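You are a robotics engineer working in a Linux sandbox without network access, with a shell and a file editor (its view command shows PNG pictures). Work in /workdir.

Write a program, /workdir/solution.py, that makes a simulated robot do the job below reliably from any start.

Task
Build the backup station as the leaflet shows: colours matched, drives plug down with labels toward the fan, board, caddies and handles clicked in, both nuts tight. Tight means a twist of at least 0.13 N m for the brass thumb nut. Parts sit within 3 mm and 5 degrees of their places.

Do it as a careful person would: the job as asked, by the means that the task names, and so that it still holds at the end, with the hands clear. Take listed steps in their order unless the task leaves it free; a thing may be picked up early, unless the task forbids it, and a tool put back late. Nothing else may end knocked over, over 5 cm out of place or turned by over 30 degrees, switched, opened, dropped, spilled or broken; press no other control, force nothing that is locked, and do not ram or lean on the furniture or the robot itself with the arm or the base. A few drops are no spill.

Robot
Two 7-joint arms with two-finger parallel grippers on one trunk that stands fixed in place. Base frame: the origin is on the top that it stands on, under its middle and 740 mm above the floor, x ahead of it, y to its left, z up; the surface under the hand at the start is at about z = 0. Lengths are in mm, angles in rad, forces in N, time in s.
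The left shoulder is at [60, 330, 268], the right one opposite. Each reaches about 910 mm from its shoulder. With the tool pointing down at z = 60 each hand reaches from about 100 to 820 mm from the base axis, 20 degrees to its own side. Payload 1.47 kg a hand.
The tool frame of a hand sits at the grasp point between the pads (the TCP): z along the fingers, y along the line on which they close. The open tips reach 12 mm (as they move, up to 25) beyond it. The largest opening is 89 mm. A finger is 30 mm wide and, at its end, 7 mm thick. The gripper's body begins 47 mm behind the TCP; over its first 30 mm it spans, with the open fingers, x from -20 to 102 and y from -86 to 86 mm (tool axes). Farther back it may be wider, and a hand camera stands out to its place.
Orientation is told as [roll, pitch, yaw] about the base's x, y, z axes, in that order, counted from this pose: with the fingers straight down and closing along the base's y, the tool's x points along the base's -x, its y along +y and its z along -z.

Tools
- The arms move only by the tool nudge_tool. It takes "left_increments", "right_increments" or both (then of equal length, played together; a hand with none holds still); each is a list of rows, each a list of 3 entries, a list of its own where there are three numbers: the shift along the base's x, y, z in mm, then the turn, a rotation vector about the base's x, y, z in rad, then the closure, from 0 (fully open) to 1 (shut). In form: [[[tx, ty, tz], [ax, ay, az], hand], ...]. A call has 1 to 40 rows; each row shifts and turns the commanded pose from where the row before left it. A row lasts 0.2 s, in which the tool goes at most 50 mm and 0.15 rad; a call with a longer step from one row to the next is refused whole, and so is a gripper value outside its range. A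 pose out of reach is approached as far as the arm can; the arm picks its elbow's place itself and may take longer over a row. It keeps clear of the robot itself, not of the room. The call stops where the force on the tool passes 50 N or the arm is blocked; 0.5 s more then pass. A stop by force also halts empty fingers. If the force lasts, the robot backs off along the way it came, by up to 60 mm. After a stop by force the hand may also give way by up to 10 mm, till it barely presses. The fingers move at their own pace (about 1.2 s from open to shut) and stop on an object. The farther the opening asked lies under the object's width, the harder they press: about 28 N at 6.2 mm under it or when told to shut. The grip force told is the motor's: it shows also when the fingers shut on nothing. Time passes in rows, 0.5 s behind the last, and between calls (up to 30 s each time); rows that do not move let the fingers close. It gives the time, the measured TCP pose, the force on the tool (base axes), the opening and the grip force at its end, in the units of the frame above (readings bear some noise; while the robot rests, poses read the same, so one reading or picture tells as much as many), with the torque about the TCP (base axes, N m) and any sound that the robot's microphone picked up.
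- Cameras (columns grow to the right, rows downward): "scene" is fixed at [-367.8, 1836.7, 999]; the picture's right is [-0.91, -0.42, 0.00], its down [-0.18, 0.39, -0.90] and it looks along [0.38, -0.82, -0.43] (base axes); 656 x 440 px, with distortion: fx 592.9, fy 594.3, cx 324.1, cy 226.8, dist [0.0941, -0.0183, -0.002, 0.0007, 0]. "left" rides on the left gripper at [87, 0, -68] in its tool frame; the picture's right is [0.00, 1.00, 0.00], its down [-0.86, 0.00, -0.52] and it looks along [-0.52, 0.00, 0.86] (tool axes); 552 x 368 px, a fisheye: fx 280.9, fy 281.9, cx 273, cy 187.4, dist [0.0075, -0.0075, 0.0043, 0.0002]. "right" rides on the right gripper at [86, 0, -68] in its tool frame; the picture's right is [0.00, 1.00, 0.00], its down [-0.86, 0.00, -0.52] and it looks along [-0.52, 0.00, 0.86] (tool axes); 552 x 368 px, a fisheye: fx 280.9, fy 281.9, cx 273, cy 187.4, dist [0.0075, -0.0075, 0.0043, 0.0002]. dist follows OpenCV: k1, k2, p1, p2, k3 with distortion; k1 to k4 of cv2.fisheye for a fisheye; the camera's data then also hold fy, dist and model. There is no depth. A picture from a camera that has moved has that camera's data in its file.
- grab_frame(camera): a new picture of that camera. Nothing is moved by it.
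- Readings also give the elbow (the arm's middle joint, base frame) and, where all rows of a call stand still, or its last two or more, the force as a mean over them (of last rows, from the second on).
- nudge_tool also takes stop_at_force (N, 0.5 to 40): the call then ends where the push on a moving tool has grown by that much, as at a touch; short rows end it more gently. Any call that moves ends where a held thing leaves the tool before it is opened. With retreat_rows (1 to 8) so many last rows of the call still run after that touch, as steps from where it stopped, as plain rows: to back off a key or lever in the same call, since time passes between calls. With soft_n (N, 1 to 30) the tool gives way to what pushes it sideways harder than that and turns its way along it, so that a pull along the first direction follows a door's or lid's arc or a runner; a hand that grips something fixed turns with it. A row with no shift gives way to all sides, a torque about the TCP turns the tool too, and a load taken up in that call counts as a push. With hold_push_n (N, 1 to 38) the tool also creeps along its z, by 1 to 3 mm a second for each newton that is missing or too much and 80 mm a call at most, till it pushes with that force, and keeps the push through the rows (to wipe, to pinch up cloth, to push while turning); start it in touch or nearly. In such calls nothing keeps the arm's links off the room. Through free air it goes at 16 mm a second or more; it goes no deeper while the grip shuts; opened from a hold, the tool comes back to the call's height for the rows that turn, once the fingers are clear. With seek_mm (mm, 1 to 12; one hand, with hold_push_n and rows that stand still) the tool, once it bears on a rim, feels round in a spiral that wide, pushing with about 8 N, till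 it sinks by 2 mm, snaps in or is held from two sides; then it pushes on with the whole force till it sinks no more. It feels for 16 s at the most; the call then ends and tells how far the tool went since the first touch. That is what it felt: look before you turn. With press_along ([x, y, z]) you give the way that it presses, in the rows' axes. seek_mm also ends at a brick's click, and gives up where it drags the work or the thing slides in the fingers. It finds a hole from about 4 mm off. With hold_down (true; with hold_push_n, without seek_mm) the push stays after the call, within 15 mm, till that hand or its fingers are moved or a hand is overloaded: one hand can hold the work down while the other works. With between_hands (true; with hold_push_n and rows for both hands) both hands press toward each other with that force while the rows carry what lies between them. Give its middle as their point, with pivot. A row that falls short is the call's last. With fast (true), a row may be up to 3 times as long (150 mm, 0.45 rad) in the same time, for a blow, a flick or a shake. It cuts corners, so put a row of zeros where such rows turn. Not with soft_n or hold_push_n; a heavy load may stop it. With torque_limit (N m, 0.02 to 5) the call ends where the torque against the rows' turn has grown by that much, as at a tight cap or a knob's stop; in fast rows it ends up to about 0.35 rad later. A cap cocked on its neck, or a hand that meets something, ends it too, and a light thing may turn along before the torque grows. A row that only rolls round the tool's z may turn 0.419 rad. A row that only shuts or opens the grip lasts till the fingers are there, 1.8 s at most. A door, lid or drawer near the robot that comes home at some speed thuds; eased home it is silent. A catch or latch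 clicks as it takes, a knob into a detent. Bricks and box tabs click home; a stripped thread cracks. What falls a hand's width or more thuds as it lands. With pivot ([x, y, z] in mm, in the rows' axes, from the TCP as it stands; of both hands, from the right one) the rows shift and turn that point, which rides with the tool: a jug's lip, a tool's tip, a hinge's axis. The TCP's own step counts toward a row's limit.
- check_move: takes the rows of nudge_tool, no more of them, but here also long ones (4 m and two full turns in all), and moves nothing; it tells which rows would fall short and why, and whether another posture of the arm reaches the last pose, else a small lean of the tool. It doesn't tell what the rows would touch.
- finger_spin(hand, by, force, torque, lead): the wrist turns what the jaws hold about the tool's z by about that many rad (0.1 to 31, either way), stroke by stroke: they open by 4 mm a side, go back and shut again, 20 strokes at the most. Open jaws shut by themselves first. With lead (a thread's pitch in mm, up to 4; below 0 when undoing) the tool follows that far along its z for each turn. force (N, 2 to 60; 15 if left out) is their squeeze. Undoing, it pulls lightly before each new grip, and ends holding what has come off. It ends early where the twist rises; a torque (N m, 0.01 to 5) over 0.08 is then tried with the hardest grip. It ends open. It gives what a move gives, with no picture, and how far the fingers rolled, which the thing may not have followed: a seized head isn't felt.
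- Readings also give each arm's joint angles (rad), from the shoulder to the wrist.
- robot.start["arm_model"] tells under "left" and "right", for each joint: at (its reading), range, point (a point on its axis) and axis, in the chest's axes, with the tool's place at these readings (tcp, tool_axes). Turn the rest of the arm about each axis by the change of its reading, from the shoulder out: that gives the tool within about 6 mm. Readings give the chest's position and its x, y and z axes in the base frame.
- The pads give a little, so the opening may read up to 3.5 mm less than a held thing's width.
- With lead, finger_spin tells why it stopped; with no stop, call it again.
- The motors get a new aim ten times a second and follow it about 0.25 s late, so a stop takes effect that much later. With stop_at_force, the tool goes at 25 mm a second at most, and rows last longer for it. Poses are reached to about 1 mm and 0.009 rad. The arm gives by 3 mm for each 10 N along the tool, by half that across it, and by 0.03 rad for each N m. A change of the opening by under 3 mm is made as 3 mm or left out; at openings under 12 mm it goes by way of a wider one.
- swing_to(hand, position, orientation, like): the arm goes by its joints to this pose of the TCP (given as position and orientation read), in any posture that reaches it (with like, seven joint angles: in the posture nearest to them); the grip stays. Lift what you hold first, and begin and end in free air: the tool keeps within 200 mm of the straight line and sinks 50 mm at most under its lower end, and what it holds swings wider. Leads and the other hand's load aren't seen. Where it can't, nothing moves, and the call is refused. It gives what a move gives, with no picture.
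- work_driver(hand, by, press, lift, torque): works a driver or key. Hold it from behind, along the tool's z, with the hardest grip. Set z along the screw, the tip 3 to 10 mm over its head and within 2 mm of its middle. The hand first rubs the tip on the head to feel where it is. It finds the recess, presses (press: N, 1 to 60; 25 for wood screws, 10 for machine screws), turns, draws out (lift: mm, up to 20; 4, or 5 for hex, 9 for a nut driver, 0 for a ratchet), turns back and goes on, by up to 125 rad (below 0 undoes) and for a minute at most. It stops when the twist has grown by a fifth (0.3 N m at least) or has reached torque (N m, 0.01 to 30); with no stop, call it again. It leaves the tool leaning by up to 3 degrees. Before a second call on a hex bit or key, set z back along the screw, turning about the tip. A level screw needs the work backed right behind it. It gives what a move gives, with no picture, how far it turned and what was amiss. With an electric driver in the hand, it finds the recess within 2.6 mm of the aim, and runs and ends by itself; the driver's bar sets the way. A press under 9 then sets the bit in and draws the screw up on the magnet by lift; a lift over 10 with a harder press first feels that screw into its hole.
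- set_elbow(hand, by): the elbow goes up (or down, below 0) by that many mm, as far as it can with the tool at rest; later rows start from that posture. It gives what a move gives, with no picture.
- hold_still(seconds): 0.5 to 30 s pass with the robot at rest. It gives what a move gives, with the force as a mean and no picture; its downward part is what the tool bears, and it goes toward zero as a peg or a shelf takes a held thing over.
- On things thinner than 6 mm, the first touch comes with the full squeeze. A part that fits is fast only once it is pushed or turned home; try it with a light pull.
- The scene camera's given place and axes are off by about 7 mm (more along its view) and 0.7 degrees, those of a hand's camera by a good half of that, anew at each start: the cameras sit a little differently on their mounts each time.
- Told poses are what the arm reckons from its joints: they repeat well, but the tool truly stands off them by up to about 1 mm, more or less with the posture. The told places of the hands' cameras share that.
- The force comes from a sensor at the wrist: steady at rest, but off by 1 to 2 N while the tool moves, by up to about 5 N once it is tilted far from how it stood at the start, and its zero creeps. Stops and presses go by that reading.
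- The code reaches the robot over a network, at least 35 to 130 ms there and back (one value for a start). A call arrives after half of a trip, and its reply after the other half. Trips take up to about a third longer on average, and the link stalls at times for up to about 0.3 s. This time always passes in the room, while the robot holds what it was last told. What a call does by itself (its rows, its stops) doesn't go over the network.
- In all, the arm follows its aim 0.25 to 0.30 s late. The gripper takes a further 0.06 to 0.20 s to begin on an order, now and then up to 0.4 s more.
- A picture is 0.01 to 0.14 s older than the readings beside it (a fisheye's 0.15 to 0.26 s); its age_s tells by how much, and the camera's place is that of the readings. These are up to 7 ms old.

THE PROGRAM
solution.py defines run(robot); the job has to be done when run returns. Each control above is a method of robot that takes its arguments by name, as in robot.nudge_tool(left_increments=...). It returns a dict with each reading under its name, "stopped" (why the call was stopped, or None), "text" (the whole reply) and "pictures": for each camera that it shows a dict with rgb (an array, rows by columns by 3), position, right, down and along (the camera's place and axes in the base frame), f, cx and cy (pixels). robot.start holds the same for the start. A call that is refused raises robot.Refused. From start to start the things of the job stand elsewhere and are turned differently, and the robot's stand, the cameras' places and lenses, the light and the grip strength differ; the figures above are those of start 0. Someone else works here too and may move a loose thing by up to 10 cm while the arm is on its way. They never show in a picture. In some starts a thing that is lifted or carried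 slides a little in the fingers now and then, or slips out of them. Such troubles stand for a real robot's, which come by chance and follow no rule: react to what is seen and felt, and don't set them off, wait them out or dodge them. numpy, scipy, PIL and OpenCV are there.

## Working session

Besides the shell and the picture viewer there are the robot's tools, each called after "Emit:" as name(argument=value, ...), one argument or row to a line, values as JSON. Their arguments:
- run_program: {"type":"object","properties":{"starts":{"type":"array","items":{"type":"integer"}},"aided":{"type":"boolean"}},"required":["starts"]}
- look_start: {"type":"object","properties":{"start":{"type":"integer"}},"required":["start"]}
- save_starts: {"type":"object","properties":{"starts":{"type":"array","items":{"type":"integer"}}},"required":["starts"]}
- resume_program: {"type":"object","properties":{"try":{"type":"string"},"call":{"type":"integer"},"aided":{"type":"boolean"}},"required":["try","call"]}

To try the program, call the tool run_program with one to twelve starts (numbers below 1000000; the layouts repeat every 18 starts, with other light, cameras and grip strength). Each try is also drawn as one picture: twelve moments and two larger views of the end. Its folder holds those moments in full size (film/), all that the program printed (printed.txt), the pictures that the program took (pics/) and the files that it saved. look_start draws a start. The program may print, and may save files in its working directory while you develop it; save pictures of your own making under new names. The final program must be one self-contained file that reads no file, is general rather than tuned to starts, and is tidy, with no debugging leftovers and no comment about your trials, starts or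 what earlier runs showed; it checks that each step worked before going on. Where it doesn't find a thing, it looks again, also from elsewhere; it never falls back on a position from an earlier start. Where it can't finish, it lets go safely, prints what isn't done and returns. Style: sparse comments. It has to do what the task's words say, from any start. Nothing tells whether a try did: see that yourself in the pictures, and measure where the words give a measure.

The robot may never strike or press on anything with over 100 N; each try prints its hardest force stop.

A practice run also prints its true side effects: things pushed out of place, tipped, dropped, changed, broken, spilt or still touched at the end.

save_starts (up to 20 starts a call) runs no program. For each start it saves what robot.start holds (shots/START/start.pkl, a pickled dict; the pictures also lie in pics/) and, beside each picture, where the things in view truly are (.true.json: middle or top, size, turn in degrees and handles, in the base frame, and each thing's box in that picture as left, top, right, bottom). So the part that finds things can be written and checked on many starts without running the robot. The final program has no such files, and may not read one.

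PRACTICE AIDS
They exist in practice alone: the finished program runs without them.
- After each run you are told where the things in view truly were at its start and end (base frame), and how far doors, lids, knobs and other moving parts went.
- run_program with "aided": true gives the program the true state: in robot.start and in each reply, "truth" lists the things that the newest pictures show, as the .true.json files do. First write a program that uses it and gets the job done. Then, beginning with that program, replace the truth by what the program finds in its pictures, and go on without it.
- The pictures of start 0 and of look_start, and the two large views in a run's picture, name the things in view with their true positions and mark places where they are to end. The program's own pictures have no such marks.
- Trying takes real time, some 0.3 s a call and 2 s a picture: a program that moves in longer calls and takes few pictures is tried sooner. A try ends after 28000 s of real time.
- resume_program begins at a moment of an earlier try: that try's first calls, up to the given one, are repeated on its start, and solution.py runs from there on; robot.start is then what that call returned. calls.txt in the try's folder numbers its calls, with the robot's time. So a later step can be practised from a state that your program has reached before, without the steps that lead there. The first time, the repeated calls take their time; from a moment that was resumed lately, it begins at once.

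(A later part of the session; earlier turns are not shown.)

```bash
cd /workdir/dev; cat ../runs/017_start27/log.txt | grep -v -E 'push|bore|^(left|right)_' | cut -c1-260
```

```text
   0 c933 p-1 == nut at the board end
   0 c933 p-1   candidates [[0.80 [245.0 143.0]] [0.52 [680.0 -327.5]] [0.38 [354.6 160.8]] [0.35 [294.1 143.6]]]
1351 c939 p0   close right True 0.96 [0.43 0.00] <244.7 142.8 -0.0|0 -0 0>
1354 c942 p1   close right True 0.92 [0.45 0.00] <244.5 142.4 0.0|0 -0 0>
1361 c948 p1   taken 17.9 <0.3 0.0 -0.1|0 0 0>
1370 c952 p2   in hand 1.00 <-0.1 0.0 0.1|0 3 0>
1370 c952 p2   housing 0.62 <0.5 -1.3 1.2|-1 0 -8>
1372 c955 p3   in hand 0.96 <-0.1 0.0 0.0|1 5 0>
1372 c955 p3   housing 0.60 <-0.3 -0.1 0.8|-1 -1 1>
1376 c957 p3   touch <-1.1 -2.3 8.8|-1 1 -4>
1385 c958 p3     ! nudge_tool {'stopped': ' it sank and bears again, or is held from two sides', 'the right tool went since the first touch': [-3.8, -1.9, -4.4]}
1385 c958 p3   seek <0.5 1.0 4.4|-3 10 -4> [-0.19 -0.05 4.51] t: 1384.8
1386 c959 p3   centred <0.5 1.0 4.4|-3 10 -4> [0.10 -0.10 0.10]
1391 c962 p4   rolled <0.1 1.6 3.9|14 13 1481> [-0.30 0.90 -3.40] [0.65 0.09 -0.20 2.15 0.01 0.89 2.73]
1392 c963 p4   pulled <0.1 1.6 3.9|15 15 1479> [-1.00 -2.60 -2.70]
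1452 c965 p4     ! finger_spin {'fingers rolled': 15.708, 'strokes': 6}
1452 c965 p4   spin <0.2 1.2 0.4|12 16 1477> [-0.29 -0.14 -0.22] None t: 1452.2
le [0.43 0.09 0.02 2.16 -0.02 0.87 2.76]
1512 c968 p5     ! finger_spin {'fingers rolled': 15.533, 'strokes': 6}
1512 c968 p5   spin <-0.1 2.1 -1.1|11 5 1636> [-0.49 -0.22 -0.06] None t: 1512.5
le [0.37 0.10 0.08 2.15 -0.02 0.88 2.60]
1540 c971 p6     ! finger_spin {'stopped': 'the twist at the wrist rose to the torque asked for', 'fingers rolled': 2.164, 'strokes': 3}
1540 c971 p6   spin <-0.3 1.2 -1.1|-20 -2 -2884> [-0.39 -0.01 0.32] the twist at the wrist rose to the torque asked for t: 1539.5
lef [0.28 0.10 0.17 2.15 -0.03 0.88 0.84]
1544 c977 p8 == nut at the fan end
1544 c977 p8   candidates [[0.80 [245.0 143.0]] [0.52 [680.0 -327.5]] [0.38 [354.6 160.8]] [0.35 [294.1 143.6]]]
1550 c981 p9   close right False 0.95 [0.58 0.00] <679.6 -327.9 -0.0|-0 0 0>
1552 c984 p10   close right False 0.93 [0.41 0.00] <679.3 -327.6 -0.0|-0 0 0>
1559 c990 p10   taken 16.5 <0.4 -0.0 0.5|-0 7 -0>
1569 c998 p12   relocate <320.0 0.0 0.0|0 0 -1571>
1596 c1005 p12   candidates [[0.69 [245.0 143.0]] [0.52 [680.0 -327.5]] [0.34 [354.6 160.8]] [0.32 [294.1 143.6]]]
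1612 c1009 p13   close right True 0.99 [0.06 0.00] <320.1 0.3 -0.0|-0 0 -1571>
1615 c1012 p14   close right True 0.95 [0.06 0.00] <320.0 0.3 -0.0|0 0 -1571>
1621 c1018 p14   taken 16.8 <-0.8 0.0 0.8|0 3 0>
1628 c1022 p15   in hand 0.86 <0.1 0.0 0.1|1 1 0>
1628 c1022 p15   housing 0.56 <-0.1 0.4 -0.4|-2 2 -2>
1630 c1025 p16   in hand 0.83 <0.0 0.0 0.1|1 3 -0>
1630 c1025 p16   housing 0.51 <0.1 -0.3 -0.4|-2 1 -1>
1636 c1030 p16   touch <0.9 1.5 9.7|-1 -5 2>
1645 c1031 p16     ! nudge_tool {'stopped': ' it sank and bears again, or is held from two sides', 'the right tool went since the first touch': [-3.4, -1.2, -4.4]}
1645 c1031 p16   seek <-1.0 -0.6 5.6|8 -11 3> [-0.06 -0.40 4.89] t: 1645.2
1646 c1032 p16   centred <-1.0 -0.6 5.7|8 -11 3> [0.70 0.50 -1.20]
1651 c1035 p17   rolled <-1.5 -1.5 5.4|-10 -20 1487> [-0.70 -2.80 -1.80] [1.38 0.47 -0.68 1.74 0.32 1.03 2.10]
1652 c1036 p17   pulled <-1.5 -1.6 5.5|-4 -22 1488> [-1.20 1.60 -5.00]
1714 c1038 p17     ! finger_spin {'fingers rolled': 16.755, 'strokes': 6}
1714 c1038 p17   spin <-1.5 -0.5 2.6|2 -9 427> [0.19 0.28 0.26] None t: 1713.7
1790 c1041 p18     ! finger_spin {'stopped': 'the twist at the wrist rose to the torque asked for', 'fingers rolled': 16.022, 'strokes': 8}
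1790 c1041 p18   spin <-1.6 -1.8 -0.3|16 25 -2221> [0.04 0.17 0.19] the twist at the wrist rose to the torque asked for t: 1790.5
```

```bash
cd /workdir/dev; wc -l src/*.py hook_*.py; cat mk lg py
```

```text
   92 src/a_geo.py
  137 src/b_arm.py
  248 src/c_view.py
   67 src/d_parts.py
  177 src/e_find.py
  256 src/f_rig.py
  140 src/g_bench.py
  397 src/h_job.py
   22 hook_a.py
   20 hook_b.py
   25 hook_c.py
   20 hook_log.py
   34 hook_show.py
   38 hook_survey.py
 1673 total
#!/bin/bash
# mk [hook]: concatenate src/*.py to dev/sol.py and solution.py (with optional dev hook)
cd /workdir/dev; first=1; for f in src/*.py; do [ $first = 1 ] || printf '\n\n'; first=0; cat $f; done > sol.py
cp sol.py ../solution.py
if [ -n "$1" ]; then printf '\n\n' >> ../solution.py; cat "$@" >> ../solution.py; fi
#!/bin/bash
grep -E '^ *[0-9]+ c' $1/log.txt | sed -E "s/\"(right|left) joints allow[^]]*\],? ?//; s/'stops so far': '[^']*',? ?//; s/'stopped': \"stopped in row[^\"]*\",? ?//" | grep -v '{}$' | sed -E 's/^ *[0-9]+ //; s/ +/ /g; s/(\.[0-9])0/\1/g'
#!/bin/bash
cd /workdir/dev; PYTHONPATH=$PYTHONPATH:/workdir/dev:/workdir exec python3 "$@"
```

```bash
cd /workdir/dev; cat src/h_job.py
```

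```text
# ---------------------------------------------------------------- the job

HOUSING_PARTS = ("housing", "stud 1", "stud -1")
FACES, EDGES = (-PI / 2, PI / 2), (0, PI)
LEANS = span(0.7, 0.35)
PITCH, FIRST_TURN, TIGHT = 1.0, 4.8, 0.2


class Grasp:
    """A way to hold a part: the tool's pose on it, the width between the pads, and the opening beforehand."""

    def __init__(self, yaw, tips, width, aside=0.0, frame=np.eye(4), lean=0.0):
        self.pose = (frame @ shift(z=tips + 15 * abs(np.sin(lean))) @ turn(z=yaw) @ turn(y=lean)
                     @ shift(aside, 0, tip_reach(width)) @ TOOL_DOWN)
        self.width, self.opening = width, min(width + 15, 88.9)


class Step:
    """A part, how it is held, and its seat in the housing.

    mouth is the height at which it meets its guides; below the height lowest, the fingers would wedge."""

    def __init__(self, name, kind, hold, seat, lowest, push, mouth=RIM, keyed=False, clicks=False, looks=(CLEAR,)):
        self.name, self.kind, self.lowest, self.push = name, kind, lowest, push
        self.mouth, self.keyed, self.clicks, self.looks = mouth, keyed, clicks, looks
        self.grasps = [Grasp(yaw, *hold[1:]) for yaw in hold[0]]
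        self.leaning_grasps = [Grasp(yaw, *hold[1:], lean=lean) for yaw in hold[0] for lean in LEANS if kind.rests is not RACKED]
        self.seats = [seat @ turn(z=yaw) for yaw in ([0] if keyed else hold[0] if kind is NUT else EDGES)]


def leaflet_steps():
    steps = [Step("board", BOARD, (FACES, 84, 10, 16), shift(-80.5, 0, 10), 101.5, 42, keyed=True, clicks=True),
             Step("dust filter", FILTER, (FACES, 81, 6, 16), shift(83, 0, 10), 101.5, 10),
             Step("fan", FAN, (FACES, 63, 15), shift(60, 0, 24.5), 102, 10)]
    steps += [Step(f"{colour} caddy", CADDIES[colour], (FACES, 65, 15), shift(u, 0, 10), 97 if colour == "blue" else 85, 42,
                   clicks=True) for colour, u in BAYS.items()]
    steps += [Step(f"drive in the {colour} caddy", DRIVE, (EDGES, 82, 70), shift(u, 0, 14), 104.5, 28, 102, keyed=True)
              for colour, u in BAYS.items()]
    steps += [Step(f"{colour} handle", HANDLES[colour], (FACES, 8, 15), shift(u, 0, 103), 116, 42, 114, clicks=True,
                   looks=(CLEAR, 55)) for colour, u in BAYS.items()]
    steps += [Step("lid", LID, (FACES, 27, 14, -18), shift(z=RIM) @ turn(z=PI / 2), RIM, 10, RIM + 13, looks=(230,))]
    return steps + [Step(f"nut at the {end} end", NUT, (np.arange(8) * PI / 4, 1.5, 17.5), shift(u, 0, RIM + 25.5), RIM, 0,
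                         RIM + 35, looks=(CLEAR, 40)) for end, u in (("board", -STUD), ("fan", STUD))]


def upright(pose):
    return pose[2, 2] > 0.7


def bench_grasps(kind, pose, leans):
    """Grasps for a part that lies on the bench: by its ends, and for a handle also across its bar."""
    frame = inv(pose) @ footprint(kind, pose)
    grasps = [Grasp(yaw, 2, 2 * kind.high[1], 0, frame, lean) for yaw in EDGES for lean in leans]
    if kind.shape is HANDLE_SHAPE and len(leans) > 1:
        x, _, z = apply(inv(frame), [(0, 0, 15.5)])[0]
        width = 15 if abs(pose[2, 2]) > 0.7 else 7
        grasps += [Grasp(yaw, max(z - 8, 1.5), width, 0, frame @ shift(x), lean) for yaw in FACES for lean in leans]
    return grasps


class Held:
    """A part in a hand, its pose in the tool's frame, and where it came from."""

    def __init__(self, hand, kind, grasp, seen, origin):
        self.hand, self.kind, self.width, self.origin = hand, kind, grasp.width, origin
        self.taken = inv(grasp.pose)
        # The pads centre and square the part; only its place between them stays as it was.
        self.taken = twist(offset(seen @ grasp.pose) * (1, 0, 1, 0, 1, 0)) @ self.taken
        self.pose = self.taken

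    def balls(self):
        cells = [np.linspace(a, b, 2 * int((b - a) / 20) + 3)[1::2] for a, b in zip(self.kind.low, self.kind.high)]
        centres = apply(self.pose, lattice(*cells))
        return np.c_[centres, np.full(len(centres), 10)]


class Job:
    def __init__(self, robot):
        self.rig = Rig(robot)
        self.bench = Bench(self.rig)
        self.emptied, self.missed, self.held, self.put_aside = [], [], None, None

    def seat_path(self, kind, grasp_pose, seat):
        home = self.bench.housing @ seat
        path = [shift(z=CLEAR + 5 - home[2, 3]) @ home @ grasp_pose, home @ grasp_pose]
        return path + [path[1] @ turn(z=roll) for roll in (FIRST_TURN / 2, FIRST_TURN) if kind is NUT]

    def best_seat(self, step, hand, grasp_pose, width):
        costs = [self.rig.plan(hand, self.seat_path(step.kind, grasp_pose, seat), width, HOUSING_PARTS)[0] for seat in step.seats]
        return min(costs), step.seats[np.argmin(costs)]

    def onward_cost(self, step, pose, hand, grasp):
        """The cost of bringing a part so taken to its seat, by the other hand if it is lying."""
        if upright(pose):
            return self.best_seat(step, hand, grasp.pose, grasp.width)[0]
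        if grasp.pose[2, 0] > 0.5:
            return np.inf
        return min(self.best_seat(step, other_hand(hand), way.pose, way.width)[0] for way in step.grasps)

    def choose(self, step, pose, direct=True):
        """The easiest hand and grasp for a part, and whether they serve for more than to move it to a better place."""
        if direct:
            grasps = step.grasps if upright(pose) else bench_grasps(step.kind, pose, [0])
        else:
            grasps = step.leaning_grasps if upright(pose) else bench_grasps(step.kind, pose, LEANS)
        options = [(np.inf, None, None)]
        for hand, grasp in itertools.product(HANDS, grasps):
            hover = above(pose @ grasp.pose, grasp.opening, step.looks[0])
            cost = self.rig.plan(hand, [hover, pose @ grasp.pose], grasp.opening, ["table"])[0]
            if cost < np.inf:
                cost += np.minimum(apart(hover, self.rig.tool(hand)), (100, 1)) @ (0.003, 0.3)
                cost += self.onward_cost(step, pose, hand, grasp) if direct else 6 * hover[2, 2]
                cost += 3 * sum(hand == old and apart(hover, way)[1] < 0.2 for old, way in self.missed)
                options.append((cost, hand, grasp))
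        cost, hand, grasp = min(options, key=lambda option: option[0])
        return cost < np.inf and (hand, grasp, direct)

    def confirm(self, step, pose):
        """Brings a hand over a part; gives the choice of grasp, and the pose that the hand's camera shows, if any."""
        rig, kind, views = self.rig, step.kind, []
        for _ in range(4):
            choice = self.choose(step, pose) or self.choose(step, pose, False)
            if not choice:
                break
            hand, grasp, _ = choice
            if step.keyed and not views:
                views, pose = self.bench.both_faces(kind, pose, hand)
                continue
            rig.rise(hand)
            rig.grip(hand, grasp.opening)
            rig.reach(hand, [above(pose @ grasp.pose, grasp.opening, step.looks[0]), pose @ grasp.pose], ["table"])
            for tips in step.looks:
                if tips < step.looks[0]:
                    rig.go(hand, above(pose @ grasp.pose, grasp.opening, tips))
                found, share = settle(views + [rig.look(hand)], kind, footprint(kind, pose), 8)
                if not step.keyed:
                    found = min((found @ turn(z=yaw) for yaw in EDGES), key=lambda way: apart(pose, way)[1])
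                change, pose = apart(pose, found), found
                note("  close", hand, choice[2], share, change, pose)  #D
                if share < 0.4:
                    return choice, None
                if change[0] > 6 or change[1] > 0.15:
                    break
            else:
                return choice, pose
        return choice, None

    def approach(self, step):
        for sweep in range(3):
            if sweep:
                self.bench.survey(sweep)
                self.emptied = []
            poses = [pose for pose in self.bench.candidates(step.kind, self.bench.views)
                     if all(apart(pose, old)[0] > 20 for old in self.emptied)]
            for old in [self.put_aside] * (self.put_aside is not None) + poses[:3]:
                self.put_aside = None
                choice, pose = self.confirm(step, old)
                if choice and pose is None:
                    for moved in self.bench.look_round(step.kind, old, choice[0]):
                        choice, pose = self.confirm(step, moved)
                if pose is not None:
                    self.emptied += [old, pose]
                    return choice, pose
        raise Trouble("it was not found within reach")

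    def take(self, hand, kind, grasp, pose, origin):
        if abs(self.rig.grip(hand, 0) - grasp.width) > 3.5:
            note("  missed", self.rig.opening(hand))  #D
            self.rig.grip(hand, grasp.opening)
            raise Trouble("the fingers missed it")
        self.held = Held(hand, kind, grasp, inv(self.rig.tool(hand)) @ pose, origin)
        self.rig.load[hand] = self.held.balls()
        note("  taken", self.rig.opening(hand), self.held.taken @ grasp.pose)  #D

    def let_go(self, held, spare):
        self.rig.grip(held.hand, self.rig.opening(held.hand) + spare)
        self.rig.load[held.hand] = np.zeros((0, 4))
        if held is self.held:
            self.held = None

    def fetch(self, step):
        """Picks a part up; tells whether it is held in a way that leads to its seat."""
        rig, kind = self.rig, step.kind
        (hand, grasp, direct), pose = self.approach(step)
        target = pose @ grasp.pose
        top = apply(pose, lattice(*zip(kind.low, kind.high)))[:, 2].max()
        self.missed.append((hand, target))
        rig.go(hand, above(target, grasp.opening, top + 8 + 15 * abs(target[2, 0])))
        rig.go(hand, target, 4, stop_at_force=5)
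        rig.trim(hand, target)
        self.take(hand, kind, grasp, pose, pose)
        self.missed.pop()
        if kind.rests is RACKED:
            rig.obstacles[f"rack of the {step.name}"] = block(footprint(kind, pose), *RACK.boxes.ravel())
            rig.go(hand, shift(z=25) @ rig.tool(hand), 6)
        elif not direct:
            rig.go(hand, above(rig.tool(hand), grasp.width))
        rig.rise(hand)
        return direct

    def put_down(self, pose):
        """Sets the held part on the bench or in its rack."""
        rig, held, hand = self.rig, self.held, self.held.hand
        target = pose @ inv(held.pose)
        rig.reach(hand, [shift(z=CLEAR) @ target, target], ["table"])
        rig.go(hand, shift(z=35) @ target)
        rig.zero(hand)
        rig.sink(hand, 38, 3, 3)
        if rig.height(hand) > target[2, 3] + 12:
            raise Trouble("something is in the way where it was to be put down")
        self.put_aside = shift(z=target[2, 3] - rig.height(hand)) @ rig.tool(hand) @ held.pose
        self.let_go(held, 12)
        rig.rise(hand)

    def relocate(self, step):
        """Moves the held part to a free place from which it can be taken in a better way."""
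        held = self.held
        rest = inv(footprint(held.kind, held.origin)) @ held.origin
        for spot in self.bench.free_spots(held.kind, other_hand(held.hand)):
            target = spot @ rest @ inv(held.pose)
            if self.rig.plan(held.hand, [shift(z=CLEAR) @ target, target], skip=["table"])[0] < np.inf and self.choose(step, spot @ rest):
                note("  relocate", spot)  #D
                return self.put_down(spot @ rest)
        raise Trouble("there is no free place to turn it round")

    def hand_over(self, step):
        """Passes a part that was picked up lying to the other hand, which takes it by its top."""
        rig, held, options = self.rig, self.held, []
        giver, taker = held.hand, other_hand(held.hand)
        toward = np.sign(rig.arms[taker].shoulder[1]) * PI / 2
        for yaw, flip in itertools.product((-0.5, 0, 0.5), EDGES):
            pose = shift(320, 0, 270) @ turn(z=toward + yaw) @ turn(y=PI / 4 * (1 + max(held.pose[2, 2], 0))) @ turn(z=flip)
            if (pose @ inv(held.pose))[2, 2] < 0.2:
                cost = rig.plan(giver, [pose @ inv(held.pose)])[0]
                for grasp in step.grasps:
                    path = [pose @ grasp.pose @ shift(z=-80), pose @ grasp.pose]
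                    options.append((cost + rig.plan(taker, path, grasp.opening, [giver])[0], pose, grasp, path))
        _, pose, grasp, path = min(options, key=lambda option: option[0])
        rig.rise(taker)
        rig.reach(giver, [pose @ inv(held.pose)])
        rig.grip(taker, grasp.opening)
        rig.reach(taker, path, skip=[giver])
        expected, views = rig.tool(giver) @ held.pose, []
        for back in (35, 0):
            views.append(rig.look(taker))
            steps = lattice(span(6, 1), span(3, 1), span(6, 2), [0], [0], [0])
            pose, share = locate(views, held.kind.shape, expected, steps, (1.5, 1.5, 1.5, 0.008, 0.03, 0.008), 3)
            note("  offered", share, inv(expected) @ pose)  #D
            rig.go(taker, pose @ grasp.pose @ shift(z=-back), 12, **({} if back else {"stop_at_force": 6}))
        self.take(taker, held.kind, grasp, pose, None)
        self.let_go(held, 20)
        rig.go(taker, rig.tool(taker) @ shift(z=-80))

    def foot(self):
        return (self.rig.tool(self.held.hand) @ self.held.pose)[2, 3]

    def feed(self, part, depth):
        """Lowers the held part from a pose until its foot is at a depth, feeling for the way in."""
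        rig, held, hand = self.rig, self.held, self.held.hand
        length = held.pose[2, 3] - PADS[2, 3]
        tall = length > 50
        offsets = lattice(span(3.4, 1.7), span(12.5, 2.5) if tall else span(3.4, 1.7))
        doubt = norm(offsets * (1.6 if tall else 1.1, 1))
        for _ in range(20):
            aside, doubt[doubt.argmin()] = offsets[doubt.argmin()], np.inf
            # A foot that is far off has swung there about the pads.
            lean = tall * (aside - np.clip(aside, -1.7, 1.7)) / length
            goal = part @ shift(*aside) @ turn(lean[1], -lean[0]) @ inv(held.pose)
            rig.go(hand, goal, 10)
            rig.trim(hand, goal, held.pose[:3, 3])
            rig.zero(hand)
            if rig.lower(hand, self.foot() - depth, 1.5, (3, 6, 9)):
                return
            corner = rig.lever(hand, rig.tool(hand) @ held.pose)[1]
            note("  stuck", aside, self.foot(), corner)  #D
            if tall and abs(corner) > 20:
                doubt += 3 * ((offsets[:, 1] - aside[1]) * corner >= 0)
            rig.bear(hand, 0)
            rig.go(hand, shift(z=4) @ rig.tool(hand), 10)
            part = shift(z=self.foot() - part[2, 3]) @ part
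        raise Trouble("it does not go in")

    def line_up(self, step):
        """Carries the held part to just above its seat, and gives the seat's pose as seen from there."""
        rig, held, hand = self.rig, self.held, self.held.hand
        seat = self.best_seat(step, hand, inv(held.pose), held.width)[1]
        path = self.seat_path(held.kind, inv(held.pose), seat)
        if held.kind is LID:
            across = self.bench.housing[:3, 1]
            path.insert(0, shift(*(-125 * np.sign(across[0]) * across)) @ path[0])
        rig.reach(hand, path, skip=HOUSING_PARTS)
        for near in (False, True):
            view = rig.look(hand)
            held.pose, share = pose_in_hand(view, held.kind, held.pose if near else slide_in_hand(view, held.kind, held.taken))
            note("  in hand", share, inv(PADS) @ held.pose @ inv(held.taken) @ PADS)  #D
            if not (near and held.kind is LID):
                home = self.bench.follow_housing(view, [(held.kind.shape, view.tool @ held.pose)]) @ seat
            if not near:
                for height in (CLEAR, step.mouth + 14)[held.kind is not LID:]:
                    rig.go(hand, shift(z=height - seat[2, 3]) @ home @ inv(held.pose), 10)
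        return home

    def insert(self, step):
        rig, held, hand = self.rig, self.held, self.held.hand
        home = self.line_up(step)
        floor, mouth = home[2, 3], home[2, 3] + step.mouth - step.seats[0][2, 3]
        if held.kind is NUT:
            self.start_thread(home)
            return self.tighten(home, hand)
        self.feed(shift(z=mouth + 10 - floor) @ home, max(mouth - 12, self.foot() - rig.tips(hand) + step.lowest))
        note("  fed", inv(home) @ rig.tool(hand) @ held.pose)  #D
        rest = min(rig.tips(hand) - step.lowest, self.foot() - floor - 1)
        rig.lower(hand, rest, 5 if rest > 20 else 2, (6, 9, 13))
        note("  down", inv(home) @ rig.tool(hand) @ held.pose, rig.force(hand))  #D
        if norm(rig.force(hand)) > 2:
            rig.bear(hand, 0)
        if self.foot() > floor + max(0.55 * (mouth - floor), 9):
            raise Trouble("it jams on the way in")
        self.let_go(held, 4)
        rig.go(hand, shift(z=25) @ rig.tool(hand), 5, stop_at_force=4)
        rig.rise(hand)

    def start_thread(self, home):
        """Sets the held nut on its stud and turns it, until a light pull shows that the thread has caught."""
        rig, held, hand = self.rig, self.held, self.held.hand
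        goal = shift(z=13) @ home @ inv(held.pose)
        goal = TEST_OFF @ goal  #D
        for _ in range(3):
            rig.go(hand, goal, 10)
            rig.trim(hand, goal, held.pose[:3, 3])
            rig.zero(hand)
            rig.sink(hand, 8, 1, 2)
            note("  touch", inv(home) @ rig.tool(hand) @ held.pose)  #D
            rig.nudge(hand, [np.zeros(6)] * 2, hold_push_n=5, seek_mm=4)
            note("  seek", inv(home) @ rig.tool(hand) @ held.pose, rig.force(hand), rig.last["text"][:300])  #D
            rig.bear(hand, 4)
            note("  centred", inv(home) @ rig.tool(hand) @ held.pose, rig.force(hand))  #D
            rig.look(hand)  #D
            roll = np.r_[0, 0, 0, rig.tool(hand)[:3, 2] * FIRST_TURN / 16]
            rig.nudge(hand, [roll - (0, 0, PITCH * FIRST_TURN / 32 / PI, 0, 0, 0)] * 16, torque_limit=0.12)
            note("  rolled", inv(home) @ rig.tool(hand) @ held.pose, rig.force(hand), rig.joints(hand))  #D
            rig.bear(hand, -4)
            note("  pulled", inv(home) @ rig.tool(hand) @ held.pose, rig.force(hand))  #D
            if rig.force(hand)[2] < -2:
                rig.bear(hand, 0)
                return
            rig.go(hand, shift(z=4) @ rig.tool(hand))
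            rig.nudge(hand, [-roll] * 16)
        raise Trouble("its thread does not catch")

    def tighten(self, home, hand):
        rig, held = self.rig, self.held
        for _ in range(4):
            stopped = rig.call("finger_spin", hand=hand, by=25, lead=PITCH, torque=TIGHT)
            note("  spin", inv(home) @ rig.tool(hand) @ held.pose, rig.force(hand), stopped, rig.last["text"][:200], rig.joints(hand))  #D
            rig.look(hand)  #D
            if stopped:
                break
        self.let_go(held, 5)
        rig.rise(hand)
        rig.look(hand)  #D

    def press_home(self, step, hand):
        """Presses on a part with shut fingers and checks by touch that it stands at its right height."""
        rig, kind = self.rig, step.kind
        home = self.bench.housing @ step.seats[0]
        top = home[2, 3] + (79.5 if kind.shape is CADDY_SHAPE else kind.high[2])
        tools = [home @ turn(z=yaw) @ TOOL_DOWN for yaw in (FACES if kind is FAN else EDGES)]
        paths = [[above(tool, 0), above(tool, 0, top)] for tool in tools]
        path = min(paths, key=lambda path: rig.plan(hand, path, 0, HOUSING_PARTS)[0])
        rig.grip(hand, 0)
        rig.reach(hand, path, skip=HOUSING_PARTS)
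        rig.look(hand)  #D
        rig.zero(hand)
        if not rig.sink(hand, rig.tips(hand) - top - 6, 5, 3):
            rig.sink(hand, 12, 1.5, 3)
        note("  touch", rig.tips(hand) - top)  #D
        for push in np.r_[np.arange(14, step.push - 1, 12), step.push]:
            rig.bear(hand, push)
            note("  push", push, rig.force(hand), rig.tips(hand) - top, inv(path[1]) @ rig.tool(hand))  #D
            if "snap" in rig.heard:
                break
        rig.bear(hand, 3)
        proud = rig.tips(hand) - top
        note("  proud", proud, rig.force(hand), rig.heard)  #D
        rig.rise(hand)

    def install(self, step):
        note("==", step.name)  #D
        while not self.fetch(step):
            self.relocate(step)
        if self.held.pose[2, 2] > -0.7:
            self.hand_over(step)
        hand, self.rig.heard = self.held.hand, ""
        self.insert(step)
        if step.push:
            self.press_home(step, hand)
```

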